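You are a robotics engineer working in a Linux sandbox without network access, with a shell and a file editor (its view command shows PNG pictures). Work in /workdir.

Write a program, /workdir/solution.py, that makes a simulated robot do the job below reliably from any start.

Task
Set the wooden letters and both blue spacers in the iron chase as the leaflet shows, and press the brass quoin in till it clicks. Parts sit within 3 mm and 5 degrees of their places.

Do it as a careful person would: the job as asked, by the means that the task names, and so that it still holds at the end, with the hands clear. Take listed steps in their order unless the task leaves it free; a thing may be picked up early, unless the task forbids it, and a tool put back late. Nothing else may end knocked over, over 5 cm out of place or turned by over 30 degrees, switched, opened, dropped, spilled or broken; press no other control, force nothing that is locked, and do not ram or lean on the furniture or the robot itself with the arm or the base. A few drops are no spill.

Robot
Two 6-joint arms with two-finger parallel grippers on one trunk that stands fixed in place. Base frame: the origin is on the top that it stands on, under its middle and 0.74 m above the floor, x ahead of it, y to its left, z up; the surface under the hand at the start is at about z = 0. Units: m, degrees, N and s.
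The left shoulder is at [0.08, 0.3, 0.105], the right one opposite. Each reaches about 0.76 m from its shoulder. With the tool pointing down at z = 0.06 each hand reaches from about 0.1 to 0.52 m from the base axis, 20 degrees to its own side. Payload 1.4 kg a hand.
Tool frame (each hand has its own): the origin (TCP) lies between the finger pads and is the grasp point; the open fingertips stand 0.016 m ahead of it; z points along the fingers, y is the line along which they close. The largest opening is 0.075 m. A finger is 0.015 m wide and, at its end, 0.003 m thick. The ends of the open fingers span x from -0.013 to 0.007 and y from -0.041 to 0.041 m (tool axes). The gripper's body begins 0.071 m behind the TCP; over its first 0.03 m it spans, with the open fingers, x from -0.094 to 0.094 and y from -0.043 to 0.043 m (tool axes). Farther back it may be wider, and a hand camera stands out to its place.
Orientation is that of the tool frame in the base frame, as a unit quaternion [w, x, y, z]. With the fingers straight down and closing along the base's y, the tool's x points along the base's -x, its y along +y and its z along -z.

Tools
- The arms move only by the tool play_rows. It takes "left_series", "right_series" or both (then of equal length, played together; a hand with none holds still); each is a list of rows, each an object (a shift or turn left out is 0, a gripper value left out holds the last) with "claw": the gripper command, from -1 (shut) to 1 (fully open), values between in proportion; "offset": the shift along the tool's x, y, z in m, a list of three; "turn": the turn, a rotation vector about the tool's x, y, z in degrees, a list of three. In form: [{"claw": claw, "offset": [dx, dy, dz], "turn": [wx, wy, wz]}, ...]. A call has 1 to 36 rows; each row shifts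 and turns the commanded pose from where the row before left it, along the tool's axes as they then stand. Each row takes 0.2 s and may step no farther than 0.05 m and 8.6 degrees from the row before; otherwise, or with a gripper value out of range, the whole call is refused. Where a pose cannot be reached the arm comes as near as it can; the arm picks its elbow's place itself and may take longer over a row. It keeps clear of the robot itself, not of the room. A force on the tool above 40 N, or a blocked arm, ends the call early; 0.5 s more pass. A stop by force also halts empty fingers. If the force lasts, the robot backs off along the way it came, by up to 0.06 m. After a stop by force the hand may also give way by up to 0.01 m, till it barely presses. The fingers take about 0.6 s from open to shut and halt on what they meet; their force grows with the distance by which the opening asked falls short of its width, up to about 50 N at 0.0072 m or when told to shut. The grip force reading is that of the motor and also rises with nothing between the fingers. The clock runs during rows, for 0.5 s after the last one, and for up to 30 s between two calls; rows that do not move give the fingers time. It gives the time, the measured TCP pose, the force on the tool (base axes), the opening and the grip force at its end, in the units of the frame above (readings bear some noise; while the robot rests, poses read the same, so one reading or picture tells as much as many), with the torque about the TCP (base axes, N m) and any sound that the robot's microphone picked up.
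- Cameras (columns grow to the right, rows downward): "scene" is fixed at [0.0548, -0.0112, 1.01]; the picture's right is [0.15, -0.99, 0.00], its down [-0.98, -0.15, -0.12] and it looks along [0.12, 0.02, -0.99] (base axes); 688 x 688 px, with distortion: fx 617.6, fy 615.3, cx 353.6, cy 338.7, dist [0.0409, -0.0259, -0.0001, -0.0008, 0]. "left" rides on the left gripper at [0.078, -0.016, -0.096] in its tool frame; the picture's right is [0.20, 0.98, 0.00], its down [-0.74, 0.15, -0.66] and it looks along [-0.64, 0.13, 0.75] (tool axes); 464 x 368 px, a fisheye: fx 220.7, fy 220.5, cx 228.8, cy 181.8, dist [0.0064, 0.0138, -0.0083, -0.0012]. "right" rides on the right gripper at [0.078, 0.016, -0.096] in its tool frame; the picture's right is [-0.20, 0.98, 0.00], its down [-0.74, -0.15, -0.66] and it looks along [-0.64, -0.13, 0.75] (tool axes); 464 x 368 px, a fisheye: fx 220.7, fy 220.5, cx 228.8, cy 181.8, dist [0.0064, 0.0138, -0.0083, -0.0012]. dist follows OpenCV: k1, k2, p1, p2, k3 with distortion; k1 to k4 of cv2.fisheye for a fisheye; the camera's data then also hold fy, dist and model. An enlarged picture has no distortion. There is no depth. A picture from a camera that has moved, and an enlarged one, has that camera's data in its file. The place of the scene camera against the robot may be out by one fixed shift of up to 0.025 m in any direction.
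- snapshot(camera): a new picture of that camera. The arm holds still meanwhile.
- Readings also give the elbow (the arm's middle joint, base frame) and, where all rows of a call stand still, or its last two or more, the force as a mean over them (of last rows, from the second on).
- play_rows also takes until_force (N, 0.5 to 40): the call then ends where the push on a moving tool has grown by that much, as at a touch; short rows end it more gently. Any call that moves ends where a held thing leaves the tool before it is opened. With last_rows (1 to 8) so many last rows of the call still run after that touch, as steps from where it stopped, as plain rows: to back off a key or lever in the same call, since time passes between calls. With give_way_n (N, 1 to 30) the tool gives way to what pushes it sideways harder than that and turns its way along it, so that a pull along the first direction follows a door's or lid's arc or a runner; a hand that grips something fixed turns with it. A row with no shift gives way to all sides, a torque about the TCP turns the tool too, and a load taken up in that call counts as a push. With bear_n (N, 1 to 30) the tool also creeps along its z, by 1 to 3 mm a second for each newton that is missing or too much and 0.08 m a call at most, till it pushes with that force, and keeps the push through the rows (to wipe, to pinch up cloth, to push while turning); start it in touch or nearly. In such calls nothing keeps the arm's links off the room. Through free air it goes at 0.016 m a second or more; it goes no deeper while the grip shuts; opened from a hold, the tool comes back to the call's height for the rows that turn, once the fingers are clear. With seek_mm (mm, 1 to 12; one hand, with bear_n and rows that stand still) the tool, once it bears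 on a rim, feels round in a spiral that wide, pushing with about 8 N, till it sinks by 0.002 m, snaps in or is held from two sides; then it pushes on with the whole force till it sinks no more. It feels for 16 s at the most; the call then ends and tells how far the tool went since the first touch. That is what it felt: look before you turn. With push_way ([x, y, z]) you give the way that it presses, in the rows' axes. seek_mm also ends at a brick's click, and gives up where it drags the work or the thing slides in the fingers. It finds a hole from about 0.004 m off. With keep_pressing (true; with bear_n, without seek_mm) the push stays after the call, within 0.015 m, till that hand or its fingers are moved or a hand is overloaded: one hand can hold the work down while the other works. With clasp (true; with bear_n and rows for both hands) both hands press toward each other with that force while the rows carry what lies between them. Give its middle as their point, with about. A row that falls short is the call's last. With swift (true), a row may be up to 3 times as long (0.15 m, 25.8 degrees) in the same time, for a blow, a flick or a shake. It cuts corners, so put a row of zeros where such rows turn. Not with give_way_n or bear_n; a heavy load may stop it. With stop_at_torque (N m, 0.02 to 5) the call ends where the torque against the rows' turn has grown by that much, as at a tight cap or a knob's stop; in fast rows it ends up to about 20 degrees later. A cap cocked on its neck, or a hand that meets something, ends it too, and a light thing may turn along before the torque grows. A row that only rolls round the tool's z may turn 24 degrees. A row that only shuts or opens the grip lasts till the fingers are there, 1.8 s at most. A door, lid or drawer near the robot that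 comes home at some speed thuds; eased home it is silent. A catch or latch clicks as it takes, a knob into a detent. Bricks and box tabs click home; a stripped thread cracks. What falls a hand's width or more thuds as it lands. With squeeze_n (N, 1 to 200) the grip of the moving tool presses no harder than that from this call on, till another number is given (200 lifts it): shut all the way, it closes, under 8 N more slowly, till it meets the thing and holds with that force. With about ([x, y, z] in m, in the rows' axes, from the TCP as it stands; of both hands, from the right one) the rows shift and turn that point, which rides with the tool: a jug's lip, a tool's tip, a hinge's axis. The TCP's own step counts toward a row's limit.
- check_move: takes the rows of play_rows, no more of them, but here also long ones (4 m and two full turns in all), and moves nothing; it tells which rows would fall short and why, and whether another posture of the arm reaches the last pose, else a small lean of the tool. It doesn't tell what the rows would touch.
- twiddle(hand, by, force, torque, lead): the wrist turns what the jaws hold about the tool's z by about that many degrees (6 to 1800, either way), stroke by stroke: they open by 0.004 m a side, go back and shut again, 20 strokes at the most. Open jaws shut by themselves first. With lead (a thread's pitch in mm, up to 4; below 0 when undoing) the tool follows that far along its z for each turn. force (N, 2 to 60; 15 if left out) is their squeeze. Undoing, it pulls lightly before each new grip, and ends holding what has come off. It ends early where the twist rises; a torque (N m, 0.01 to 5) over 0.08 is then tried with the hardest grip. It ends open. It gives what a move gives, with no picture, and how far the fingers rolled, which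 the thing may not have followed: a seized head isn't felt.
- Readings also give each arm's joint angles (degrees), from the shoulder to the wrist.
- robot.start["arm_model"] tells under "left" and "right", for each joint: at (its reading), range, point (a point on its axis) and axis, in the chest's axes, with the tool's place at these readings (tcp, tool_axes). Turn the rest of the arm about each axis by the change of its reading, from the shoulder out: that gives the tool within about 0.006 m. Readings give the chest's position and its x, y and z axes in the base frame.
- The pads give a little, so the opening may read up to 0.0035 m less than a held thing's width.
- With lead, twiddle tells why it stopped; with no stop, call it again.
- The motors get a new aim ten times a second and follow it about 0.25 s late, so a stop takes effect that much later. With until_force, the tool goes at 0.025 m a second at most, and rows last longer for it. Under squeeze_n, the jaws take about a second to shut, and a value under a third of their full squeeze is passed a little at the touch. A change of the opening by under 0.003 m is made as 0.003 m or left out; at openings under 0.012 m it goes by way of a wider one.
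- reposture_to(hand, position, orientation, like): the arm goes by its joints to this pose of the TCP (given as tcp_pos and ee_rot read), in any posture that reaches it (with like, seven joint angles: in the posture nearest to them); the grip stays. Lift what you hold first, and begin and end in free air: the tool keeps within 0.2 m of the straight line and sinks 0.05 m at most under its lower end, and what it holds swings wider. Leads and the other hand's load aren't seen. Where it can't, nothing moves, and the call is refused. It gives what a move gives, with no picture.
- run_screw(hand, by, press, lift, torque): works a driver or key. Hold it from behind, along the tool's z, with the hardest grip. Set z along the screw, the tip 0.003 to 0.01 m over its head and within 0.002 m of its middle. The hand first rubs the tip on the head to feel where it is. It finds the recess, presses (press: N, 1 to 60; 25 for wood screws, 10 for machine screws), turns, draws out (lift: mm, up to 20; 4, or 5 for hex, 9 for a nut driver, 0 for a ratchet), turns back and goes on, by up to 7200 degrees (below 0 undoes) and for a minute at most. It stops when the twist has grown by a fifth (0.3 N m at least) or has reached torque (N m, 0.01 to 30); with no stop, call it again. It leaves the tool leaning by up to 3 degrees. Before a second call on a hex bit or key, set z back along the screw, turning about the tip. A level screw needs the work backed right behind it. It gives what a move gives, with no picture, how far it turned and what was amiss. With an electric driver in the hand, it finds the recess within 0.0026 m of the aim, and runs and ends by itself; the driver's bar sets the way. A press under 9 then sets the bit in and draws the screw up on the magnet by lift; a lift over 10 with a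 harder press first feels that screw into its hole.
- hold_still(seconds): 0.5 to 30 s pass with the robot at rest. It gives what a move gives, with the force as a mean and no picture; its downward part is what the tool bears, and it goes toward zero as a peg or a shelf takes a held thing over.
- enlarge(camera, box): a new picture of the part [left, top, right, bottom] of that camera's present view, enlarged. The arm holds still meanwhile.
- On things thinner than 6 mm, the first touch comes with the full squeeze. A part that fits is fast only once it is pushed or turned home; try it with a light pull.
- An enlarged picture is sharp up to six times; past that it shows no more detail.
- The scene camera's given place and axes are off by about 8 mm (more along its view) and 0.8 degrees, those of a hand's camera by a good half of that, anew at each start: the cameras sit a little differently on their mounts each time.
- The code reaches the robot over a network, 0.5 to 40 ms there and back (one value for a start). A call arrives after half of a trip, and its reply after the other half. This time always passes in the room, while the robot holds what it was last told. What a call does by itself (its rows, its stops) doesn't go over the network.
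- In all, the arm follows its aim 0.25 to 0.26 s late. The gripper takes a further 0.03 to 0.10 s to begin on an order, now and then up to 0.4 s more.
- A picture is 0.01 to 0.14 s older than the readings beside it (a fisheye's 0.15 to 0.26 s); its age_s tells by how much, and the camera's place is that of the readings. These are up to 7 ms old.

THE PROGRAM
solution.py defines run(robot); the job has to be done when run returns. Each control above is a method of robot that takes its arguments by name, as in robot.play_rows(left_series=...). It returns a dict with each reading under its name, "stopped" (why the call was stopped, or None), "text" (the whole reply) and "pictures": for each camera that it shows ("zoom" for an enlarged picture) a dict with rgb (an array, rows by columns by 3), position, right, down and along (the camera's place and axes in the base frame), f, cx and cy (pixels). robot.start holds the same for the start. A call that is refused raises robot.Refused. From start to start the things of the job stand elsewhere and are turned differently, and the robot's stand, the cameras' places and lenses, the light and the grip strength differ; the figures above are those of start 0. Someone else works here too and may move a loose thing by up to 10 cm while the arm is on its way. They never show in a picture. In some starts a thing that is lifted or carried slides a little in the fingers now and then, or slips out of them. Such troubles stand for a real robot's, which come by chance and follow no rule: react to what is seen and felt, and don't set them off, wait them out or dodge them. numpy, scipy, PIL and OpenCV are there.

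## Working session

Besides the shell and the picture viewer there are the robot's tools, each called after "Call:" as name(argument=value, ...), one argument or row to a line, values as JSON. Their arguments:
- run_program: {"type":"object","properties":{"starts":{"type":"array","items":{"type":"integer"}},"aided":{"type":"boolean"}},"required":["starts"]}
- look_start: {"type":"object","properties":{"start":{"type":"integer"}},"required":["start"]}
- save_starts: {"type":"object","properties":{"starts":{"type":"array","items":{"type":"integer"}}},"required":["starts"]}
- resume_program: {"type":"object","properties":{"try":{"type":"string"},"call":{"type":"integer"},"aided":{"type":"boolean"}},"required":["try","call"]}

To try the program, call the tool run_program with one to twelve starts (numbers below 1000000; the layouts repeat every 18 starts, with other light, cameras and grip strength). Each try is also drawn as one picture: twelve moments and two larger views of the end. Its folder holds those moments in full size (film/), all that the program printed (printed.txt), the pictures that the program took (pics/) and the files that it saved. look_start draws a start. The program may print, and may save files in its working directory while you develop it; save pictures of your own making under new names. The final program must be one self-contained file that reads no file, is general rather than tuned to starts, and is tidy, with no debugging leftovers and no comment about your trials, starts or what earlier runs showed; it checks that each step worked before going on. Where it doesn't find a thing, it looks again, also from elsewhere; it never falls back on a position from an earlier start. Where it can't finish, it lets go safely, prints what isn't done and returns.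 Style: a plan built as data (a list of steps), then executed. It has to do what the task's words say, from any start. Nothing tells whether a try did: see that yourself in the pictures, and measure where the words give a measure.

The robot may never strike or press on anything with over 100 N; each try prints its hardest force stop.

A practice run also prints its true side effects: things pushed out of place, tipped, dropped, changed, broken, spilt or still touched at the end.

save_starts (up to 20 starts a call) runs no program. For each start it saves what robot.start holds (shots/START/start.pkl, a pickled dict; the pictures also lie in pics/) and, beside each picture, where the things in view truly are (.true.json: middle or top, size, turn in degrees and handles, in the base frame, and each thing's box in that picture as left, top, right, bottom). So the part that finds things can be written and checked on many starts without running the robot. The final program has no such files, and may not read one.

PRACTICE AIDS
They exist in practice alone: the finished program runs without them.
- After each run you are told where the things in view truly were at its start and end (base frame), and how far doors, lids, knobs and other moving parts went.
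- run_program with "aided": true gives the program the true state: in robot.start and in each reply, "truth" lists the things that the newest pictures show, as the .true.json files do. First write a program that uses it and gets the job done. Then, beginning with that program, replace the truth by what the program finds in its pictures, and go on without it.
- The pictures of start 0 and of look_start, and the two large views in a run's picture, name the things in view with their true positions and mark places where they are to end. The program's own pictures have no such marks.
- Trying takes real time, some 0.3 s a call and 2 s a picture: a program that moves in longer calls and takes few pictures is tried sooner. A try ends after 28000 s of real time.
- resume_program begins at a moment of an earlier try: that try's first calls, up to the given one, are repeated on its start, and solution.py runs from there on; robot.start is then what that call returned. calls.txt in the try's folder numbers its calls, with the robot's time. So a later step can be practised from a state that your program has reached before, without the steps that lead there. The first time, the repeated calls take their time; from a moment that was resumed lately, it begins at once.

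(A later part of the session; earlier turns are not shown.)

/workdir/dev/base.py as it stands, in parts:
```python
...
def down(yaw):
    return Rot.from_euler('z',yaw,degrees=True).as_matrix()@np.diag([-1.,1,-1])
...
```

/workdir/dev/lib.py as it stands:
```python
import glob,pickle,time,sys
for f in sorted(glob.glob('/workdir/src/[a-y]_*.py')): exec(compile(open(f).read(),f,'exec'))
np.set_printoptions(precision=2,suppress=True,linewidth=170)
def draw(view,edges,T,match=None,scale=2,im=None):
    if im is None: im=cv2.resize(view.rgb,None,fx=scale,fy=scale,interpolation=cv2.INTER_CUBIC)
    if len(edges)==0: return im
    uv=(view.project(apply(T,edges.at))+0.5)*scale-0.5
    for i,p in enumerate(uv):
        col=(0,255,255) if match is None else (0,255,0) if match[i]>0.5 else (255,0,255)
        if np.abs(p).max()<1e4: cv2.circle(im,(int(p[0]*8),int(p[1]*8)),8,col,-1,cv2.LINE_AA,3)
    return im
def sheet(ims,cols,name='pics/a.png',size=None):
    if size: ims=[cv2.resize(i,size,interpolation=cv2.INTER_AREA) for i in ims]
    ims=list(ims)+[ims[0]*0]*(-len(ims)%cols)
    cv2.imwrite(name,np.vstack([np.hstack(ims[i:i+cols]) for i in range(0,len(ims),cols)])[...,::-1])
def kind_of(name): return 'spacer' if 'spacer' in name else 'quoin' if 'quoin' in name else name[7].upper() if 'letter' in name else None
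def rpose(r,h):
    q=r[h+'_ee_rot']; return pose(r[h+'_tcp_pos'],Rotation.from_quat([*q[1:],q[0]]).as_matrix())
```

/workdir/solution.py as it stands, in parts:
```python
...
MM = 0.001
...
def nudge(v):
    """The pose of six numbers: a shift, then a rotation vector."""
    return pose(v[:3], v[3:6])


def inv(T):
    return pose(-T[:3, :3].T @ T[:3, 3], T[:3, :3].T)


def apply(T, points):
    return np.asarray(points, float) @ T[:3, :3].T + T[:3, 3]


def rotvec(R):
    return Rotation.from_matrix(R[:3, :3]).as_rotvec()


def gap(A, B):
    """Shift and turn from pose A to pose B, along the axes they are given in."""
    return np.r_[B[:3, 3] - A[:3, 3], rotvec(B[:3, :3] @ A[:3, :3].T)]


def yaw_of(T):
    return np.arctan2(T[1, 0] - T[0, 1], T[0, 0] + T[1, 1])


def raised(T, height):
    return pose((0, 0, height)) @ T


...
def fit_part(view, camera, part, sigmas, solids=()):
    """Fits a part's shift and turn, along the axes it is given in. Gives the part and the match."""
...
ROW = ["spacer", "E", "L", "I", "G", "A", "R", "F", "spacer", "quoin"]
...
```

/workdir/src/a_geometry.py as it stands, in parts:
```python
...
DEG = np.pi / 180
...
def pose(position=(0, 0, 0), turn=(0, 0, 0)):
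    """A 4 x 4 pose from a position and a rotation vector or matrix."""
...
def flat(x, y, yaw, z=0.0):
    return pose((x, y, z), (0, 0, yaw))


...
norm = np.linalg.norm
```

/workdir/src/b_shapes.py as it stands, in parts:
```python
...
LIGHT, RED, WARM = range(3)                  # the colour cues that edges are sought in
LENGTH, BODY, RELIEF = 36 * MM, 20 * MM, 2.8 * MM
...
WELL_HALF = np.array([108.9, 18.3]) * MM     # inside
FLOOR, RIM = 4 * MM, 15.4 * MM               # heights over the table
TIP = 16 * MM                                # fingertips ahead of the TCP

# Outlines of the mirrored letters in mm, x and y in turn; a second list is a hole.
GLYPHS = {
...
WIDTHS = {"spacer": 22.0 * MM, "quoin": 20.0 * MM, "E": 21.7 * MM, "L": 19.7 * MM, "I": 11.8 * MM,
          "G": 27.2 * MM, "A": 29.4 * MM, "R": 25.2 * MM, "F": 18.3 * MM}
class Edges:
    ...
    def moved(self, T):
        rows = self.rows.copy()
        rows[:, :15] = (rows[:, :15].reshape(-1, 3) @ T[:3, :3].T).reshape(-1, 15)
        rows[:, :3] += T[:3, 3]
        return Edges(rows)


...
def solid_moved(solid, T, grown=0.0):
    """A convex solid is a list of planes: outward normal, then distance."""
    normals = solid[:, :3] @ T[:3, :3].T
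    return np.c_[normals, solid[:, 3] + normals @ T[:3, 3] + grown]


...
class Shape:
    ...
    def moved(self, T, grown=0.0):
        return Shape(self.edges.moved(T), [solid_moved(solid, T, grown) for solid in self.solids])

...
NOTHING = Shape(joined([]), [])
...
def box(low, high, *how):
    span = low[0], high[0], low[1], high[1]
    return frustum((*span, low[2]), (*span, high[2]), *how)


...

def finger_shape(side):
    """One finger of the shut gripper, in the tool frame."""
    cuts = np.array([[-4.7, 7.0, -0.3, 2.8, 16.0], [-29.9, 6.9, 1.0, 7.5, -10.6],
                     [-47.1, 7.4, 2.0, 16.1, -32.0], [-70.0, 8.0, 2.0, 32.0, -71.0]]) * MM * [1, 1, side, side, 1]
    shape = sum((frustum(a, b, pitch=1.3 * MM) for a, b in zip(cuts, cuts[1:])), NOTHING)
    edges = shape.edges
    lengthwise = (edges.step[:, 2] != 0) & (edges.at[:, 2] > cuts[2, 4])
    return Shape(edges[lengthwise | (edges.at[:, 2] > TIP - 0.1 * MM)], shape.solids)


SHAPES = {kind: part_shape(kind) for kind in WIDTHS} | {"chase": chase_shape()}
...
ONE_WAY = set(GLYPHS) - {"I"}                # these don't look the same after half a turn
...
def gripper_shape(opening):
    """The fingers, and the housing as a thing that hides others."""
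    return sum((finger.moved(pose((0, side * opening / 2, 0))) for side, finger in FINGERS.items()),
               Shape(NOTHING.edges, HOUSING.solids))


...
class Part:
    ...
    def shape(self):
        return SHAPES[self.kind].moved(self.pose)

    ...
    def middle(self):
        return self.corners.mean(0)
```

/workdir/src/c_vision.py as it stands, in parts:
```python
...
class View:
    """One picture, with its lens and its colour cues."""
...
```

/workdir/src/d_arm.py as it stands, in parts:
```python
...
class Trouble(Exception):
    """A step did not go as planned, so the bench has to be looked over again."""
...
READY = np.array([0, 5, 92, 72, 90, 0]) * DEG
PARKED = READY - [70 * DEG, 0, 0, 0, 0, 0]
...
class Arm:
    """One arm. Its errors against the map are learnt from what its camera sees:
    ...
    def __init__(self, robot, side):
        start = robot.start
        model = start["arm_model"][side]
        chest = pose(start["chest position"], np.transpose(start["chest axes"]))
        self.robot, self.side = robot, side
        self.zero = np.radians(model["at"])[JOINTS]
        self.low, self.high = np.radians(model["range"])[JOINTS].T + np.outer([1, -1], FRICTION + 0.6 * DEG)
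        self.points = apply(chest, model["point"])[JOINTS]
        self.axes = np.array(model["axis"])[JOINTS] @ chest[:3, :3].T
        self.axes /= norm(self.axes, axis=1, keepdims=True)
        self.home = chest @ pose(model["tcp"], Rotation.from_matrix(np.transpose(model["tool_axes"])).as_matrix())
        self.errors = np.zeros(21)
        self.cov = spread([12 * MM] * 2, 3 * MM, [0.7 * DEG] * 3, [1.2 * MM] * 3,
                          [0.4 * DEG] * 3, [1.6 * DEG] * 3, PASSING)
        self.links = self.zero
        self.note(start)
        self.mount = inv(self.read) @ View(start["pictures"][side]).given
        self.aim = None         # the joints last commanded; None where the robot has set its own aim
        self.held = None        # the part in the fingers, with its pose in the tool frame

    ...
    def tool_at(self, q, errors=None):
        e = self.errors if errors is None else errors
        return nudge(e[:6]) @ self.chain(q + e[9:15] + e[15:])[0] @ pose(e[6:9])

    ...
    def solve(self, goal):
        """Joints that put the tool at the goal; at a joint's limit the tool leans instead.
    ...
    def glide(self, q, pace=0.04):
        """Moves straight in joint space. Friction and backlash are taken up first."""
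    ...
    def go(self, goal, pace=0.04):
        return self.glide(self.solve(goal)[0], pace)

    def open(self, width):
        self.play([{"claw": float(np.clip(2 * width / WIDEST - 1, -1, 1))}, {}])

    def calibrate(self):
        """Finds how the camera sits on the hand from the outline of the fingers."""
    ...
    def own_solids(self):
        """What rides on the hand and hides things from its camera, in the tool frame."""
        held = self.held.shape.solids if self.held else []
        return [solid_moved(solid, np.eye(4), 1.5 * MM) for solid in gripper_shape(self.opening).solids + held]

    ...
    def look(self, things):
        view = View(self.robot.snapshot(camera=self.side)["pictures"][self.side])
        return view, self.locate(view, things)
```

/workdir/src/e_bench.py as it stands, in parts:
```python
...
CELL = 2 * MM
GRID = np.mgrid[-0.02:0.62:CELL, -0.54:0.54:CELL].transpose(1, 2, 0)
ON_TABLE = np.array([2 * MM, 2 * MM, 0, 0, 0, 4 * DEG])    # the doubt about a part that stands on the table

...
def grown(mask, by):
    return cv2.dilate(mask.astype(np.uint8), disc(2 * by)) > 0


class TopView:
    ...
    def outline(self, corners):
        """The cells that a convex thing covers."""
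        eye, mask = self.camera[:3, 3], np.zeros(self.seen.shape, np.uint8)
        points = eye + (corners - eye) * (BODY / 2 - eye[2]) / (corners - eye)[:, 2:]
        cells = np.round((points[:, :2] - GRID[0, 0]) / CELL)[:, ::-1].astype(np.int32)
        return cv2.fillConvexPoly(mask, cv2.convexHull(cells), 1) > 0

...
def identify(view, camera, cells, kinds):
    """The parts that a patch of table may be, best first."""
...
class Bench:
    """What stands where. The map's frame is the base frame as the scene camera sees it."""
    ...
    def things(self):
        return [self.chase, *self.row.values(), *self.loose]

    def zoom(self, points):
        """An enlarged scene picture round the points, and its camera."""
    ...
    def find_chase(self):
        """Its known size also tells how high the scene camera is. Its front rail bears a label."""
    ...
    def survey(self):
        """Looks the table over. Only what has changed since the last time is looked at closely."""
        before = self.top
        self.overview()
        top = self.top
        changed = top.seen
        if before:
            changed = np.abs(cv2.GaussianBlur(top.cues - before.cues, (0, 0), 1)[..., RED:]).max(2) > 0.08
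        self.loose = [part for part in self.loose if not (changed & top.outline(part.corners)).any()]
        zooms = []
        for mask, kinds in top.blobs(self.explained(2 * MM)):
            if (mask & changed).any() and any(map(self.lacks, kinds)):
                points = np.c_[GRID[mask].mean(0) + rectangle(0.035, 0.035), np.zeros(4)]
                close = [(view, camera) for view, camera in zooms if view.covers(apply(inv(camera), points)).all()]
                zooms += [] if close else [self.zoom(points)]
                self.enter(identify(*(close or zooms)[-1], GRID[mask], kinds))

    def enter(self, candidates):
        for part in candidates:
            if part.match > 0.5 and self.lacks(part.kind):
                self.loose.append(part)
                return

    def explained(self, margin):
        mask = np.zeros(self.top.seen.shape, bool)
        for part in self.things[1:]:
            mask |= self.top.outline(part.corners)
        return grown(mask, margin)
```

```bash
cd /workdir && python3 - <<'E'
exec(open('dev/lib.py').read())
for n,pts in((17,[(353,198,0),(320,2,0.265)]),(12,[(452,248,0),(549,60,0.265)]),(4,[(198,243,0),(113,10,0.265)])):
    s=pickle.load(open(f'shots/{n}/start.pkl','rb'));v=View(s['pictures']['scene'])
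    o=[]
    for u,w,z in pts:
        d=v.given[:3,:3]@np.r_[(np.array([u,w])-v.centre)/v.f,1];o.append(v.given[:3,3]+d*(z-v.given[2,3])/d[2])
    print(np.round(o,3).tolist(),np.degrees(np.arctan2(norm((o[1]-o[0])[:2]),0.265)))
class R:start=s
a=Arm(R,'left');down=lambda x,y,z,yaw:flat(x,y,yaw,z)@pose(turn=np.diag([-1.,1,-1]))
for r0,r1 in((0.15,0.43),(0.25,0.43),(0.2,0.35)):
    q0,ok0=a.solve(down(0.06+r0,0.3,0.073,1.5));q1,ok1=a.solve(down(0.06+r1,0.3,0.073,1.5))
    print(q0/DEG,q1/DEG,ok0,ok1,np.array([a.tool_at(q0+(q1-q0)*t)[2,3] for t in np.linspace(0,1,7)])*1000)
for yaw in(0,60,90,110):
    print(yaw,[max(r for r in np.arange(0.3,0.6,0.005) if a.solve(down(0.06+r,0.3,z,yaw*DEG))[1]).round(3) for z in(0.027,0.045,0.073)])
t=time.time();[a.solve(down(0.3,0.1,0.03,y)) for y in np.linspace(-3,3,100)];print((time.time()-t)/100)
E
```

```text
[[0.481, -0.1, 0.0], [0.631, -0.12, 0.265]] 29.694004026117916
[[0.461, -0.07, 0.0], [0.615, -0.09, 0.265]] 30.520798957557762
[[0.424, 0.144, 0.0], [0.586, 0.161, 0.265]] 31.61617920848632
[-15.96 -24.87 135.79  69.08  89.99  69.98] [-5.77 38.15 65.52 76.34 89.99 80.17] True True [ 73.    94.52 107.49 111.63 107.    93.92  73.  ]
[ -9.82  -1.99 118.52  63.47  89.99  76.12] [-5.77 38.15 65.52 76.34 89.99 80.17] True True [73.   81.52 86.52 88.06 86.21 81.13 73.  ]
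[-12.17 -13.06 128.04  65.02  89.99  73.77] [-7.07 19.23 93.94 66.84 89.99 78.87] True True [73.   78.77 82.24 83.39 82.21 78.74 73.  ]
0 [np.float64(0.46), np.float64(0.45), np.float64(0.43)]
60 [np.float64(0.48), np.float64(0.47), np.float64(0.455)]
90 [np.float64(0.5), np.float64(0.495), np.float64(0.475)]
110 [np.float64(0.52), np.float64(0.51), np.float64(0.49)]
0.0010511207580566407
```

```bash
cd /workdir && python3 - <<'E'
s=open('src/e_bench.py').read()
s=s.replace('''        self.loose = [part for part in self.loose if not (changed & top.outline(part.corners)).any()]
''','''        self.loose = [part for part in self.loose if not (changed & top.outline(part.corners)).any()]
        self.check_row()
''')
s=s.replace('''                self.enter(identify(*(close or zooms)[-1], GRID[mask], kinds))
''','''                self.enter(identify(*(close or zooms)[-1], GRID[mask], kinds))
        self.map_clutter()

    def check_row(self):
        """Measures the parts in the chase anew, and strikes off those that are not there."""
        if self.row:
            view, camera = self.zoom(np.vstack([part.corners for part in self.row.values()]))
            for index, part in list(self.row.items()):
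                others = sum((t.shape for t in (self.chase, *self.row.values()) if t is not part), NOTHING)
                self.row[index] = fit_part(view, camera, part, ON_TABLE, others.solids)
                x, y = (inv(self.chase.pose) @ self.row[index].pose)[:2, 3]
                if self.row[index].match < 0.4 or abs(y) > 1.5 * MM:
                    del self.row[index]

    def along(self, part):
        """Where along the chase a part stands."""
        return (inv(self.chase.pose) @ part.pose)[0, 3]

    def room(self, index):
        """From where to where the chase is free for that place in the row."""
        before = [self.along(p) + WIDTHS[p.kind] / 2 for i, p in self.row.items() if i < index]
        after = [self.along(p) - WIDTHS[p.kind] / 2 for i, p in self.row.items() if i > index]
        return max(before, default=-WELL_HALF[0]), min(after, default=WELL_HALF[0])

    def seat(self, x, turn=0.0):
        return self.chase.pose @ flat(x, 0, turn, FLOOR)

    def map_clutter(self):
        """Notes how far each cell is from things that are no part of the job, and where the leaflets stand."""
        chase = self.top.outline(self.chase.shape.edges.at)
        clutter = self.top.cluttered & ~self.explained(10 * MM) & ~grown(chase, 12 * MM)
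        self.free = cv2.distanceTransform(np.uint8(~clutter), cv2.DIST_L2, 5) * CELL
        far = clutter & (GRID[..., 0] > 0.4)
        _, labels, boxes, _ = cv2.connectedComponentsWithStats(np.uint8(grown(far, 4 * MM)))
        leaflets = far & (boxes[:, 2:4].max(1) * CELL > 0.1)[labels]
        self.foot = cv2.erode(np.where(leaflets, GRID[..., 0], 1).min(0), np.ones(15)).ravel()

    def leeway(self, points):
        """How far the points stay from clutter and from the leaflets, which lean back by 30 degrees."""
        i, j = np.clip(np.round((points[:, :2] - GRID[0, 0]) / CELL), 0, np.subtract(self.free.shape, 1)).astype(int).T
        clutter = np.maximum(self.free[i, j] - 2 * MM, points[:, 2] - CLUTTER_HEIGHT)
        return min(clutter.min(), (self.foot[j] + 0.58 * points[:, 2] - points[:, 0]).min() * 0.87)
''')
s=s.replace('''ON_TABLE =''','''CLUTTER_HEIGHT = 0.038
ON_TABLE =''')
open('src/e_bench.py','w').write(s)
s=open('src/b_shapes.py').read()
s=s.replace('''def finger_shape(side):
    """One finger of the shut gripper, in the tool frame."""
    cuts = np.array([[-4.7, 7.0, -0.3, 2.8, 16.0], [-29.9, 6.9, 1.0, 7.5, -10.6],
                     [-47.1, 7.4, 2.0, 16.1, -32.0], [-70.0, 8.0, 2.0, 32.0, -71.0]]) * MM * [1, 1, side, side, 1]
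''','''# Cuts through one finger of the shut gripper, in the tool frame: x from, x to, y from, y to, z.
FINGER_CUTS = np.array([[-4.7, 7.0, -0.3, 2.8, 16.0], [-29.9, 6.9, 1.0, 7.5, -10.6],
                        [-47.1, 7.4, 2.0, 16.1, -32.0], [-70.0, 8.0, 2.0, 32.0, -71.0]]) * MM


def finger_shape(side):
    cuts = FINGER_CUTS * [1, 1, side, side, 1]
''')
s=s.replace('''# Outlines of the mirrored''','''ROW = ["spacer", "E", "L", "I", "G", "A", "R", "F", "spacer", "quoin"]     # as the leaflet shows it

# Outlines of the mirrored''')
open('src/b_shapes.py','w').write(s)
E
cat > src/f_plan.py <<'E'


# ------------------------------------------------------------------ choosing grips

DOWN = pose(turn=np.diag([-1.0, 1.0, -1.0]))
PAD = np.array([-3 * MM, 0, TIP - 8.5 * MM])        # this point of the fingers meets the middle of a part's top
TIP_CORNERS = np.array([[x, 0, TIP] for x in FINGER_CUTS[0, :2]])
ROBOT_SOLIDS = (box((-0.045, -0.045, 0), (0.045, 0.045, 0.05)).solids
                + box((-0.03, -0.03, 0), (0.03, 0.03, 1), (LIGHT, 0), 1).solids)


def finger_points():
    cuts = [[np.interp(-z, -FINGER_CUTS[:, 4], column) for column in FINGER_CUTS.T]
            for z in TIP - np.r_[0:40:3, 55, 70] * MM]
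    return np.array([(x, y, z) for x0, x1, y0, y1, z in cuts for y in (y0, y1)
                     for x in np.linspace(x0, x1, 2 + int((x1 - x0) / (4 * MM)))])


FINGER_POINTS = finger_points()
BODY_POINTS = np.array([(x, y, z) for x0, x1, half, z in [(-0.094, 0.01, 0.05, -0.071), (0.01, 0.094, 0.03, -0.08),
                                                          (-0.115, 0.04, 0.04, -0.17)]
                        for x in np.linspace(x0, x1, 5) for y in (-half, 0, half)])


def gripper_points(opening):
    finger = FINGER_POINTS + (0, opening / 2, 0)
    return np.vstack([finger, finger * (1, -1, 1), BODY_POINTS])


def distance(points, solids):
    return min(((points @ solid[:, :3].T - solid[:, 3]).max(1).min() for solid in solids), default=1.0)


def short_of(value, wanted):
    """A cost that is 0 where there is as much as wanted, and 1 where there is nothing."""
    return max(1 - value / wanted, 0) ** 2


@dataclass
class Grip:
    tool: np.ndarray        # the tool's pose in the part's frame
    width: float            # of the part between the fingers
    opening: float
    cost: float


def top_grips(part, axes):
    """Grips from above that close along one of these axes of the part, plainest first."""
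    grips, corners = [], part.corners
    top = min(corners[:, 2].max(), (part.pose[2, 3] + BODY) if part.pose[2, 2] > 0.9 else 1)
    for axis, sign, lean, shift, shallow, spare in product(
            axes, (1, -1), (0, 12, -12, 24, -24), (0, 4, -4), (0, 3), (6, 3)):
        across = sign * part.pose[:3, axis]
        if abs(across[2]) < 0.3:
            tool = flat(*part.middle[:2], np.arctan2(-across[0], across[1]), top) @ pose((shift * MM, 0, 0)) @ DOWN
            tool = tool @ pose(turn=(0, lean * DEG, 0)) @ pose(-PAD)
            depth = top - apply(tool, TIP_CORNERS)[:, 2].min()
            tool = raised(tool, depth - (8.5 - shallow) * MM)
            width = np.ptp(corners @ across)
            cost = (lean / 16) ** 2 + abs(shift) * 0.2 + shallow * 0.6 + (6 - spare) * 0.2
            grips.append(Grip(inv(part.pose) @ tool, width, width + 2 * spare * MM, cost))
    return sorted(grips, key=lambda grip: grip.cost)


@dataclass
class Move:
    """One arm takes a part with a grip and sets it down at the goal."""
    cost: float
    arm: Arm = None
    part: Part = None
    grip: Grip = None
    goal: np.ndarray = None


class Planner:
    def __init__(self, bench, arms):
        self.bench, self.arms = bench, arms
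        self.failed = []        # (arm, tool pose) of grips that came to nothing

    def strain(self, arm, tool, opening, part):
        """What it costs to have the hand there: infinite where it can't be, small where it has room."""
        q, reached = arm.solve(tool)
        if not reached:
            return np.inf
        points = apply(tool, gripper_points(opening))
        near = [t for t in self.bench.things[1:] if t is not part and norm(t.pose[:3, 3] - tool[:3, 3]) < 0.1]
        solids = [solid_moved(s, t.pose) for t in (self.bench.chase, *near) for s in SHAPES[t.kind].solids]
        room = min(distance(points, solids), points[:, 2].min())
        own = distance(apply(inv(nudge(arm.errors[:6])), points),
                       ROBOT_SOLIDS + [solid for other in self.arms for solid in other.base_solids])
        if min(room, own) < 0.3 * MM:
            return np.inf
        tried = sum(a is arm and norm(gap(T, tool) * [1, 1, 1, 0.05, 0.05, 0.05]) < 0.02 for a, T in self.failed)
        return (4 * short_of(room, 4 * MM) + 6 * short_of(own, 0.025) + 2 * tried
                + 3 * min(short_of(self.bench.leeway(points), 10 * MM), 4)
                + 3 * short_of(min(q - arm.low), 6 * DEG) + 3 * short_of(min(arm.high - q), 6 * DEG)
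                + short_of(norm(tool[:2, 3] - arm.points[0, :2]) - 0.1, 0.12) * 4)

    def best_move(self, part, grips, goals, worst=np.inf):
        """The cheapest move to one of the goals, given as (cost, pose) with the cheapest first."""
        best = Move(worst)
        for grip, arm in product(grips, self.arms):
            if not goals or grip.cost + goals[0][0] >= best.cost:
                break
            cost = grip.cost + self.strain(arm, part.pose @ grip.tool, grip.opening, part)
            for extra, goal in goals:
                if cost + extra >= best.cost:
                    break
                total = cost + extra + self.strain(arm, goal @ grip.tool, grip.opening, part)
                if total < best.cost:
                    best = Move(total, arm, part, grip, goal)
        return best

    def seats(self, index):
        """The poses in which a part may go into its place in the row."""
        (low, high), kind = self.bench.room(index), ROW[index]
        x = min(low + WIDTHS[kind] / 2 + 5 * MM, (low + high) / 2)
        return [self.bench.seat(x, turn) for turn in ([0] if kind in ONE_WAY else [0, np.pi])]

    def spots(self, part, count=14):
        """Free places on the table, as (cost, x, y): roomy, near the part and well apart."""
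        bench = self.bench
        taken = bench.top.outline(bench.chase.shape.edges.at) | ~bench.top.seen
        for other in bench.loose:
            taken |= bench.top.outline(other.corners) & (other is not part)
        room = np.minimum(bench.free, cv2.distanceTransform(np.uint8(~taken), cv2.DIST_L2, 5) * CELL)
        reach = np.max([norm(GRID - arm.points[0, :2], axis=2) for arm in self.arms], 0)
        cost = (3 * np.maximum(1 - room / 0.06, 0) + 2 * norm(GRID - part.middle[:2], axis=2)
                + 10 * np.maximum(reach - 0.42, 0))
        cost[(room < 0.03) | (GRID[..., 0] < 0.08) | (GRID[..., 0] > 0.42)] = np.inf
        spots = []
        while len(spots) < count and np.isfinite(cost.min()):
            xy = GRID.reshape(-1, 2)[cost.argmin()]
            spots.append((cost.min(), *xy))
            cost[norm(GRID - xy, axis=2) < 0.04] = np.inf
        return spots

    def stopovers(self, part, seats):
        """Poses on the table from which a plain grip takes the part to its seat, as (cost, pose)."""
        plain = top_grips(Part(part.kind, np.eye(4)), [1])[:2]
        ways = [(min(self.strain(arm, raised(seat, 4 * MM) @ grip.tool, grip.opening, part) for seat in seats),
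                 arm, grip) for arm, grip in product(self.arms, plain)]
        found = []
        for (extra, x, y), yaw in product(self.spots(part), np.arange(0, 360, 30) * DEG):
            T = flat(x, y, yaw)
            cost = min((cost + self.strain(arm, T @ grip.tool, grip.opening, part)
                        for cost, arm, grip in ways if cost < np.inf), default=np.inf)
            if cost < np.inf:
                found.append((extra + 2 * cost, T))
        return sorted(found, key=lambda goal: goal[0])

    def next_move(self, index):
        """Straight into the chase if an arm can do that well, or else to a stopover on the table.
        Also tells which of the two it is."""
        seats = self.seats(index)
        parts = [part for part in self.bench.loose if part.kind == ROW[index]]
        direct = min((self.best_move(part, top_grips(part, [1]), [(0, raised(seat, 4 * MM)) for seat in seats])
                      for part in parts), key=lambda move: move.cost)
        best = Move(direct.cost - 2)
        for part in parts if direct.cost > 2 else []:
            move = self.best_move(part, top_grips(part, [0, 1]), self.stopovers(part, seats), best.cost)
            best = move if move.arm else best
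        if not (best.arm or direct.arm):
            raise Trouble(f"no grip was found on the {ROW[index]}")
        return (best, False) if best.arm else (direct, True)
E
cat > src/g_job.py <<'E'


# ------------------------------------------------------------------ the job

CRUISE = 0.073          # height of the TCP on the way
SLOW = 0.012            # metres a row, near things


def within(miss, shift, turn):
    return norm(miss[:2]) < shift and abs(miss[2]) < 1.5 * MM and norm(miss[3:]) < turn


class Compositor:
    def __init__(self, robot):
        self.robot = robot
        self.arms = [Arm(robot, side) for side in ("left", "right")]
        self.bench = Bench(robot)
        self.planner = Planner(self.bench, self.arms)

    def rise(self, arm):
        if arm.tool[2, 3] < CRUISE - 5 * MM:
            arm.go(raised(arm.tool, CRUISE - arm.tool[2, 3]), 0.02)

    def travel(self, arm, goal):
        """Goes over everything on the table to above the goal."""
        self.rise(arm)
        arm.go(raised(goal, max(CRUISE - goal[2, 3], 0)))

    def park(self, arm):
        if np.abs(arm.links - PARKED).max() > 5 * DEG:
            self.rise(arm)
            arm.glide(np.r_[arm.links[0], READY[1:]] if arm.links[0] < 20 * DEG else READY + [20 * DEG, 0, 0, 0, 0, 0])
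            arm.glide(PARKED)

    def get_ready(self):
        for arm in self.arms:
            if not arm.calibrate():
                raise Trouble("fingers")
            self.park(arm)
        self.bench.find_chase()
        self.bench.survey()
        for arm, sign in zip(self.arms, (1, -1)):
            arm.glide(READY)
            x, y = self.bench.chase.pose[:2, 3]
            for dx, dy, yaw in (-0.02, 0.05, -70), (-0.07, 0.02, 0), (0.04, 0.1, -110):
                arm.go(flat(x + dx, np.clip(sign * y + dy, 0, 0.2) * sign, sign * yaw * DEG, 0.1) @ DOWN)
                arm.look(self.bench.things)
            self.park(arm)

    def see(self, arm, part):
        """Measures the hand and a part that stands on the bench against each other."""
        view, _ = arm.look(self.bench.things)
        solids = [solid_moved(solid, arm.tool) for solid in arm.own_solids()]
        solids += [solid for t in self.bench.things if t is not part for solid in t.shape.solids]
        seen = fit_part(view, arm.camera, part, ON_TABLE, solids)
        if seen.match < 0.4:
            self.bench.loose.remove(part)
            raise Trouble(f"the {part.kind} is not where it was")
        part.pose = seen.pose

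    def see_held(self, arm):
        """Measures where the hand is and how the part sits in its fingers."""
        view, _ = arm.look(self.bench.things)
        fingers = [solid_moved(solid, np.eye(4), 0.5 * MM) for solid in gripper_shape(arm.opening).solids]
        for doubt in 1, 4:
            seen = fit_part(view, arm.mount, arm.held, np.r_[[1 * MM] * 3, [1.5 * DEG] * 3] * doubt, fingers)
            if seen.match > 0.5:
                break
        arm.held = seen
        if seen.match < 0.3:
            raise Trouble(f"the {seen.kind} has slipped in the fingers")
        return arm.tool @ seen.pose

    def take(self, move):
        arm, part, grip = move.arm, move.part, move.grip
        arm.glide(READY + [20 * DEG, 0, 0, 0, 0, 0])
        self.travel(arm, part.pose @ grip.tool)
        arm.open(grip.opening)
        self.see(arm, part)
        for height in 16 * MM, 0:
            for _ in range(3):
                arm.go(raised(part.pose @ grip.tool, height), SLOW)
                self.see(arm, part)
                if within(gap(arm.tool, raised(part.pose @ grip.tool, height)), 1.5 * MM, 2 * DEG):
                    break
        arm.open(0)
        if not -4.5 * MM < arm.opening - grip.width < 2 * MM:
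            raise Trouble(f"the fingers did not close on the {part.kind}")
        self.bench.loose.remove(part)
        arm.held = Part(part.kind, inv(arm.tool) @ part.pose)
        arm.held.pose[1, 3] -= arm.held.middle[1]
        self.rise(arm)
        self.see_held(arm)

    def carry(self, arm, goal, pace=SLOW):
        return arm.go(goal @ inv(arm.held.pose), pace)

    def release(self, arm, opening):
        part = Part(arm.held.kind, arm.tool @ arm.held.pose)
        arm.held = None
        arm.open(opening)
        self.rise(arm)
        return part

    def put_down(self, move):
        arm = move.arm
        self.travel(arm, move.goal @ inv(arm.held.pose))
        self.see_held(arm)
        self.carry(arm, raised(move.goal, 6 * MM))
        self.see_held(arm)
        self.carry(arm, raised(move.goal, -0.5 * MM))
        self.release(arm, move.grip.opening)

    def set_in(self, move, index):
        arm, bench = move.arm, self.bench
        seat = min(self.planner.seats(index), key=lambda T: norm(gap(T, move.goal)))
        hover = raised(seat, RIM - FLOOR + 3 * MM)
        low, high = bench.room(index)
        tight = high - low < WIDTHS[ROW[index]] + 6 * MM
        first = pose(bench.chase.pose[:3, 0] * 3 * MM * tight) @ hover
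        self.travel(arm, first @ inv(arm.held.pose))
        self.see_held(arm)
        self.carry(arm, raised(first, 10 * MM))
        self.see_held(arm)
        if tight:
            self.carry(arm, first)
        for attempt in range(3):
            for _ in range(5):
                self.carry(arm, hover)
                miss = gap(inv(seat) @ self.see_held(arm), inv(seat) @ hover)
                if within(miss * [1 if tight else 0.3, 1, 0.7, 1, 1, 1], 0.7 * MM, 1.5 * DEG):
                    break
            self.carry(arm, raised(seat, 0.5 * MM), 0.006)
            if self.see_held(arm)[2, 3] < RIM - 3 * MM:
                break
        else:
            raise Trouble(f"the {ROW[index]} did not go into the chase")
        packed = -WELL_HALF[0] + sum(WIDTHS[kind] for kind in ROW[:index]) + WIDTHS[ROW[index]] / 2
        if not tight:
            self.carry(arm, pose(bench.chase.pose[:3, 0] * (packed - 3 * MM - bench.along(Part("", seat)))) @ raised(seat, 0.5 * MM), 0.004)
            self.see_held(arm)
        part = self.release(arm, move.grip.opening)
        bench.row[index] = Part(part.kind, bench.seat(bench.along(part), yaw_of(inv(bench.chase.pose) @ seat)))

    def fill(self, index):
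        for _ in range(5):
            if index in self.bench.row:
                return
            move, direct = self.planner.next_move(index)
            self.take(move)
            if direct:
                self.set_in(move, index)
            else:
                self.put_down(move)
            self.park(move.arm)
            self.bench.survey()


def run(robot):
    job = Compositor(robot)
    job.get_ready()
    for index in range(len(ROW)):
        job.fill(index)
E
python3 - <<'E'
s=open('/workdir/src/d_arm.py').read()
s=s.replace('''        self.errors = np.zeros(21)
''','''        stand = box((-0.036, -0.1, 0), (0.036, 0.1, 0.02)) + box((-0.045, -0.045, 0), (0.06, 0.045, 0.14))
        self.base_solids = stand.moved(flat(*self.points[0, :2], 0)).solids
        self.errors = np.zeros(21)
''')
open('/workdir/src/d_arm.py','w').write(s)
E
cat > dev/z_debug.py <<'E'


# ---- development hooks
import time, pickle, traceback
np.set_printoptions(precision=2,suppress=True,linewidth=200)
U6=np.r_[[1000]*3,[1/DEG]*3];DBG=dict(n=0,pic='',t=0,last=None)
def _kind(name): return 'spacer' if 'spacer' in name else 'quoin' if 'quoin' in name else name[7].upper() if 'letter' in name else None
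def say(*a): print(f"[{DBG['n']:3d} {DBG['t']:5.1f}]",*a)
class Spy:
    def __init__(s,r): s._r=r;s.start=r.start;s.Refused=r.Refused
    def __getattr__(s,name):
        def call(**k):
            r=getattr(s._r,name)(**k);DBG['n']+=1;DBG['t']=r.get('time_s',DBG['t']);DBG['last']=r
            if 'truth' in r:DBG['truth']=r['truth']
            odd=[l for l in r['text'].split('\n') if not l.startswith(('time_s','left_','right_','chest','left joints','right joints'))]
            if name not in('snapshot','enlarge') and (odd or r['stopped']):say(name,r['stopped'],odd,[k for k in r if not k.startswith(('time_s','left_','right_','chest','text','pictures','stopped','truth'))])
            return r
        return call
def wrapm(cls,name,after=None,before=None):
    old=getattr(cls,name)
    def new(s,*a,**k):
        b=before(s,*a,**k) if before else None
        r=old(s,*a,**k)
        if after:after(s,r,b,*a,**k)
        return r
    setattr(cls,name,new)
wrapm(Arm,'locate',lambda s,r,b,*a:say('  locate',s.side[0],round(r,2),gap(b,s.tool)*U6),lambda s,*a:s.tool)
wrapm(Arm,'go',lambda s,r,b,g,*a:say('  go',s.side[0],g[:3,3]*1000,'miss',gap(g,s.tool)*U6,'F',r[s.side+'_contact_force']))
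wrapm(Arm,'open',lambda s,r,b,w:say('  open',round(w*1000,1),s.opening*1000,DBG['last'][s.side+'_grip_force']))
def _held(s,r,b,arm):
    T=inv(s.bench.chase.pose)@r;say('  held',arm.held.kind,round(arm.held.match,2),'slid',gap(b,arm.held.pose)*U6,'in chase',T[:3,3]*1000,rotvec(T@flat(0,0,-np.pi*round(yaw_of(T)/np.pi)))/DEG)
wrapm(Compositor,'see_held',_held,lambda s,arm:arm.held.pose)
wrapm(Compositor,'see',lambda s,r,b,arm,p:say('  see',p.kind,gap(b,p.pose)*U6),lambda s,arm,p:p.pose)
def _move(s,r,b,i):
    m=r[0];say('PLAN',i,ROW[i],'direct' if r[1] else 'stopover',m.arm.side,'cost',round(m.cost,2),round(m.grip.cost,2),'w',round(m.grip.width*1000),'from',m.part.pose[:3,3]*1000,round(yaw_of(m.part.pose)/DEG),'to',m.goal[:3,3]*1000,round(yaw_of(m.goal)/DEG),'t',round(time.time()-b,1))
wrapm(Planner,'next_move',_move,lambda s,i:time.time())
def _survey(s,r,b,*a,**k):
    say('SURVEY loose',[(p.kind,round(float(p.match),2)) for p in s.loose]);say('  row',[(p.kind,round(float(p.match),2),*((inv(s.chase.pose)@p.pose)[:2,3]*1000-[-108.9+1000*(sum(WIDTHS[k] for k in ROW[:i])+WIDTHS[p.kind]/2),0]).round(1).tolist()) for i,p in s.row.items()])
wrapm(Bench,'survey',_survey)
_Trouble_init=Trouble.__init__
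def _ti(s,*a): _Trouble_init(s,*a);say('TROUBLE',*a)
Trouble.__init__=_ti
_run=run
def run(robot):
    t=time.time()
    try:_run(Spy(robot))
    except Exception:print(traceback.format_exc())
    say('END',round(time.time()-t),round(time.process_time()))
E
cat > build.sh <<'E'
#!/bin/bash
# ./build.sh [dev]
cd /workdir
if [ "$1" = dev ]; then
  cat src/[a-y]_*.py > dev/full.py
  cat dev/full.py dev/z_debug.py | sed 's/^    def call(\*\*k):/&/' > solution.py
else cat src/[a-y]_*.py > solution.py; fi
python3 -c "exec(open('solution.py').read())"
E
chmod +x build.sh; sed -i 's/^def say(\*a): .*/def say(*a): print(f"[{DBG['"'n'"']:3d} {DBG['"'t'"']:5.1f}]",*a,file=LOG,flush=True)\nLOG=open("dbg.txt","w")/; s/except Exception:print(traceback.format_exc())/except Exception:print(traceback.format_exc());say(traceback.format_exc())/' dev/z_debug.py; ./build.sh dev
```

```text
(no output)
```

Call:
run_program(
  starts=[0],
  aided=true,
)

```text
start 0: the program ran to its end; ended at 114 s after 83 calls; force stops 0; side effects: none; picture: runs/011_start0/film.png
truly, at the start (base frame, m): blue spacer middle [0.284, 0.251, 0.01], turned 19.0 degrees; letter e block middle [0.191, 0.077, 0.012], turned 171.0 degrees; letter l block middle [0.418, -0.203, 0.012], turned -24.0 degrees; letter i block middle [0.352, 0.095, 0.012], turned 142.0 degrees; letter g block middle [0.395, 0.251, 0.012], turned -27.0 degrees; letter a block middle [0.395, -0.008, 0.012], turned 11.0 degrees; letter r block middle [0.081, -0.152, 0.012], turned 77.0 degrees; letter f block middle [0.137, 0.092, 0.012], turned -81.0 degrees; blue spacer middle [0.39, -0.265, 0.01], turned 73.0 degrees; spring quoin middle [0.379, -0.104, 0.01], turned -112.0 degrees; paper fence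 middle [0.427, 0.36, 0.008], turned -90.0 degrees; thumb nut middle [0.342, 0.355, 0.008], turned -90.0 degrees; bearing block middle [0.348, 0.42, 0.018], turned -88.0 degrees; bearing cap middle [0.442, 0.42, 0.008], turned -93.0 degrees; thumb nut middle [0.257, 0.355, 0.008], turned -90.0 degrees; bearing block middle [0.256, 0.42, 0.018], turned -92.0 degrees
truly, at the end (base frame, m): blue spacer middle [0.277, 0.125, 0.016], turned -91.0 degrees; letter e block middle [0.212, 0.159, 0.012], turned 173.0 degrees; letter l block middle [0.418, -0.203, 0.012], turned -24.0 degrees; letter i block middle [0.352, 0.095, 0.012], turned 142.0 degrees; letter g block middle [0.395, 0.251, 0.012], turned -27.0 degrees; letter a block middle [0.395, -0.008, 0.012], turned 11.0 degrees; letter r block middle [0.081, -0.152, 0.012], turned 77.0 degrees; letter f block middle [0.137, 0.092, 0.012], turned -81.0 degrees; blue spacer middle [0.39, -0.265, 0.01], turned 73.0 degrees; spring quoin middle [0.379, -0.104, 0.01], turned -112.0 degrees; bearing block middle [0.256, 0.48, 0.018], turned -92.0 degrees; bearing block middle [0.256, 0.42, 0.018], turned -92.0 degrees; bearing block middle [0.348, 0.48, 0.018], turned -88.0 degrees; bearing block middle [0.348, 0.42, 0.018], turned -88.0 degrees; thumb nut middle [0.257, 0.355, 0.008], turned -90.0 degrees; thumb nut middle [0.342, 0.355, 0.008], turned -90.0 degrees
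Traceback (most recent call last):
  File "solution.py", line 1211, in run
    try:_run(Spy(robot))
        ~~~~^^^^^^^^^^^^
  File "solution.py", line 1164, in run
    job.fill(index)
    ~~~~~~~~^^^^^^^
  File "solution.py", line 1151, in fill
    self.take(move)
    ~~~~~~~~~^^^^^^
  File "solution.py", line 1080, in take
    self.see(arm, part)
    ~~~~~~~~^^^^^^^^^^^
  File "solution.py", line 1188, in new
    r=old(s,*a,**k)
  File "solution.py", line 1059, in see
    raise Trouble(f"the {part.kind} is not where it was")
<run_path>.Trouble: the E is not where it was
```

```bash
cd /workdir && cat runs/011_start0/dbg.txt | cut -c1-220 | head -120; wc -l src/*.py
```

```text
[ 22  11.8] SURVEY loose [('R', 0.89), ('F', 0.89), ('E', 0.84), ('spacer', 0.95), ('I', 0.86), ('quoin', 0.82), ('G', 0.94), ('spacer', 0.66), ('A', 0.93), ('L', 0.83)]
[ 22  11.8]   row []
[ 24  22.1]   go l [262.12  98.15 100.  ] miss [-1.29  1.03 -0.69  0.14  0.24 -0.1 ] F [0.1, 0.1, 1.2]
[ 25  22.1]   locate l 0.73 [ 6.87 17.97  2.05  0.93 -0.43 -1.16]
[ 26  25.3]   go l [212.12  68.15 100.  ] miss [-0.92  0.2  -0.33  0.19  0.11 -0.38] F [2.7, -1.9, 1.5]
[ 27  25.3]   locate l 0.71 [ 0.91  1.42 -0.72  0.44 -0.03 -0.5 ]
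[ 28  29.5]   go l [322.12 148.15 100.  ] miss [ 2.27 -0.64 -0.56 -0.35  0.    0.41] F [-2.1, 1.5, -2.0]
[ 29  29.5]   locate l 0.77 [ 0.47  0.45 -0.09 -0.25 -0.01  0.86]
[ 33  43.7]   go r [262.12  -1.85 100.  ] miss [0.6  2.2  0.86 0.06 0.05 0.2 ] F [-3.0, -3.3, -2.4]
[ 34  43.7]   locate r 0.82 [ 5.97 12.03 -4.1  -0.36  1.92  2.02]
[ 35  47.1]   go r [212.12   0.   100.  ] miss [-0.02 -2.09 -1.37 -0.39  0.22  0.01] F [1.2, 2.3, 1.1]
[ 36  47.1]   locate r 0.77 [ 0.88 -2.25  1.09 -0.6   0.08  0.89]
[ 37  51.3]   go r [322.12 -51.85 100.  ] miss [ 0.62  0.62 -1.06  0.04  0.16 -0.64] F [-2.6, -2.1, -0.6]
[ 38  51.3]   locate r 0.86 [-0.11  0.63  1.24  0.39  0.2  -1.25]
[ 40  58.6] PLAN 0 spacer direct left cost 0.0 0.0 w 36 from [285.95 269.79   0.  ] 20 to [281.   141.04   8.  ] -89 t 0.1
[ 42  64.9]   go l [283.13 268.77  73.  ] miss [-1.4   1.34  1.49  0.15  0.15  0.02] F [3.0, -0.7, 1.3]
[ 43  66.0]   open 48.0 47.9 0.0
[ 44  66.0]   locate l 0.82 [-2.52  1.72  2.2   0.05 -0.33  0.06]
[ 44  66.0]   see spacer [ 0.33  0.33  0.    0.    0.   -0.06]
[ 45  68.0]   go l [283.46 269.1   43.5 ] miss [-1.9  -0.58  0.27  0.05  0.57  0.29] F [0.7, 0.1, 2.1]
[ 46  68.0]   locate l 0.77 [-1.57 -0.02  0.11  0.16  0.15  0.01]
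[ 46  68.0]   see spacer [-0.01  0.32  0.    0.    0.    0.34]
[ 47  69.8]   go l [283.45 269.4   43.5 ] miss [-0.91 -0.12  0.05 -0.02  0.46 -0.15] F [-2.0, 0.0, 0.0]
[ 48  69.8]   locate l 0.77 [ 0.3   0.06  0.19  0.05 -0.03  0.09]
[ 48  69.8]   see spacer [ 0.    0.02  0.    0.    0.   -0.29]
[ 49  71.6]   go l [283.45 269.44  27.5 ] miss [-1.08  0.99  0.3   0.03  0.47  0.21] F [-0.5, -1.2, 0.5]
[ 50  71.6]   locate l 0.77 [-0.97 -0.04 -0.11  0.03  0.2  -0.04]
[ 50  71.6]   see spacer [-0.02  0.1   0.    0.    0.    0.55]
[ 51  73.3]   go l [283.44 269.5   27.5 ] miss [-0.91  0.08  0.52 -0.09  0.22 -0.07] F [2.4, 0.4, 0.1]
[ 52  73.3]   locate l 0.76 [ 1.05 -0.17  0.26 -0.05 -0.22 -0.  ]
[ 52  73.3]   see spacer [-0.08 -0.03  0.    0.    0.   -0.11]
[ 53  74.9]   open 0 35.0 50.1
[ 54  76.8]   go l [284.19 267.9   73.  ] miss [-1.46  1.39  0.52  0.01  0.09 -0.03] F [-0.1, 0.8, -1.9]
[ 55  76.8]   locate l 0.8 [ 1.87 -0.01  0.08 -0.04 -0.41  0.06]
[ 55  76.8]   held spacer 0.56 slid [-0.45  0.09 -0.1   0.03 -0.13  0.2 ] in chase [-222.19    8.34   44.83] [  0.4    0.26 -70.43]
[ 56  81.1]   go l [280.92 144.2   73.  ] miss [-2.5   0.41 -1.51  0.14  0.81  0.08] F [-1.6, 2.3, -1.3]
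[ 57  81.1]   locate l 0.82 [-0.32  0.36 -0.78 -0.04  0.14  0.05]
[ 57  81.1]   held spacer 0.93 slid [ 1.11 -0.22 -0.28 -0.3   0.24 -0.34] in chase [-94.86  -3.5   42.2 ] [-0.65  0.35  0.46]
[ 58  83.0]   go l [281.32 143.22  56.9 ] miss [-0.66 -0.49 -0.21  0.36  0.6  -0.35] F [0.3, -0.5, 1.4]
[ 59  83.0]   locate l 0.79 [ 0.15  0.16 -0.09  0.06 -0.02 -0.22]
[ 59  83.0]   held spacer 0.97 slid [ 0.37 -0.1  -0.54 -0.36  0.03 -0.05] in chase [-93.17  -0.91  28.63] [-0.21  0.46 -0.51]
[ 60  84.8]   go l [281.6  142.86  46.35] miss [-1.22  1.34 -0.25  0.43  0.38  0.11] F [-0.1, -1.2, 0.8]
[ 61  84.8]   locate l 0.78 [ 0.38  0.76 -0.33  0.07  0.03  0.13]
[ 61  84.8]   held spacer 0.98 slid [ 0.84  0.1  -0.76 -0.34  0.52 -0.37] in chase [-96.1   -0.89  18.57] [-0.07  1.04  0.6 ]
[ 62  86.6]   go l [281.65 142.26  45.59] miss [-0.58  1.63 -0.43  0.12  0.3   0.14] F [1.6, -2.4, 0.1]
[ 63  86.6]   locate l 0.8 [ 0.47  0.26  0.07  0.01 -0.05  0.06]
[ 63  86.6]   held spacer 0.97 slid [ 0.26 -0.21 -0.38  0.13  0.22 -0.3 ] in chase [-95.12  -0.4   18.42] [-0.38  0.36  0.49]
[ 64  88.3]   go l [281.8  142.1   45.21] miss [-0.41  0.12 -0.07  0.21  0.23 -0.25] F [2.3, -1.9, 0.5]
[ 65  88.3]   locate l 0.75 [-0.39 -0.55  0.13 -0.06  0.03 -0.16]
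[ 65  88.3]   held spacer 0.97 slid [-0.25  0.15  0.05 -0.32 -0.17  0.09] in chase [-92.31  -0.79  18.41] [ 0.06 -0.02 -0.49]
[ 66  90.1]   go l [281.8  142.26  45.25] miss [-0.97  1.67 -0.85  0.34  0.32  0.02] F [-2.6, 1.8, -0.9]
[ 67  90.1]   locate l 0.79 [ 0.69  0.28 -0.25  0.   -0.09  0.11]
[ 67  90.1]   held spacer 0.97 slid [ 0.29  0.01 -0.25 -0.22  0.05 -0.09] in chase [-95.3   -0.34  17.55] [-0.    0.39  0.23]
[ 68  91.9]   go l [281.88 141.99  45.  ] miss [-1.16 -0.56 -0.11  0.05  0.39 -0.27] F [-1.2, 2.9, -1.3]
[ 69  91.9]   locate l 0.77 [-0.3  -0.04 -0.33  0.02  0.06 -0.05]
[ 69  91.9]   held spacer 0.98 slid [-0.28  0.42  0.22 -0.24 -0.2  -0.05] in chase [-92.07  -1.28  17.74] [-0.21 -0.13 -0.25]
[ 70  93.9]   go l [281.58 142.18  31.33] miss [-0.52  1.39  3.44  0.32  0.33  0.75] F [-0.8, -1.2, 6.9]
[ 71  93.9]   locate l 0.76 [ 0.66  0.2   0.34 -0.03 -0.1   0.05]
[ 71  93.9]   held spacer 0.94 slid [-0.39 -0.21  0.16 -0.18 -0.69  0.06] in chase [-94.22  -0.14   8.13] [-0.04 -0.4   0.77]
[ 72  95.7]   go l [281.78 150.24  31.49] miss [ 0.29 -3.96  3.99 -0.89 -0.43 -0.4 ] F [0.2, -3.7, 3.3]
[ 73  95.7]   locate l 0.74 [-0.25 -0.34 -0.14 -0.07  0.07 -0.  ]
[ 73  95.7]   held spacer 0.52 slid [ 0.27  0.2  -0.13 -0.07  0.04 -0.02] in chase [-96.43   0.35   8.49] [ 0.42 -0.92 -0.39]
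[ 74  97.3]   open 48.0 47.9 0.0
[ 75  99.0]   go l [278.85 146.43  73.  ] miss [ 1.79  2.65  0.87  0.85 -0.18  0.02] F [-1.3, -0.8, -1.5]
[ 79 105.8] SURVEY loose [('R', 0.89), ('F', 0.89), ('E', 0.84), ('I', 0.86), ('quoin', 0.82), ('G', 0.94), ('spacer', 0.66), ('A', 0.93), ('L', 0.83)]
[ 79 105.8]   row [('spacer', 0.69, 3.0, 0.6)]
[ 79 105.8] PLAN 1 E direct right cost 0.04 0.0 w 36 from [195.08  92.96   0.  ] 171 to [281.3  116.22   8.  ] -89 t 0.0
[ 81 113.1]   go r [192.12  93.4   73.  ] miss [-0.6   0.17 -0.56  0.08  0.16  0.46] F [-1.7, -3.7, -0.4]
[ 82 114.2]   open 48.0 47.9 0.1
[ 83 114.2]   locate r 0.54 [ 0.57  0.42 -0.6  -0.34  0.01  0.31]
[ 83 114.2] TROUBLE the E is not where it was
[ 83 114.2] Traceback (most recent call last):
  File "solution.py", line 1211, in run
    try:_run(Spy(robot))
        ~~~~^^^^^^^^^^^^
  File "solution.py", line 1164, in run
    job.fill(index)
    ~~~~~~~~^^^^^^^
  File "solution.py", line 1151, in fill
    self.take(move)
    ~~~~~~~~~^^^^^^
  File "solution.py", line 1080, in take
    self.see(arm, part)
    ~~~~~~~~^^^^^^^^^^^
  File "solution.py", line 1188, in new
    r=old(s,*a,**k)
  File "solution.py", line 1059, in see
    raise Trouble(f"the {part.kind} is not where it was")
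<run_path>.Trouble: the E is not where it was

[ 83 114.2] END 65 6
   68 src/a_geometry.py
  195 src/b_shapes.py
  203 src/c_vision.py
  179 src/d_arm.py
  191 src/e_bench.py
  165 src/f_plan.py
  163 src/g_job.py
 1164 total
```

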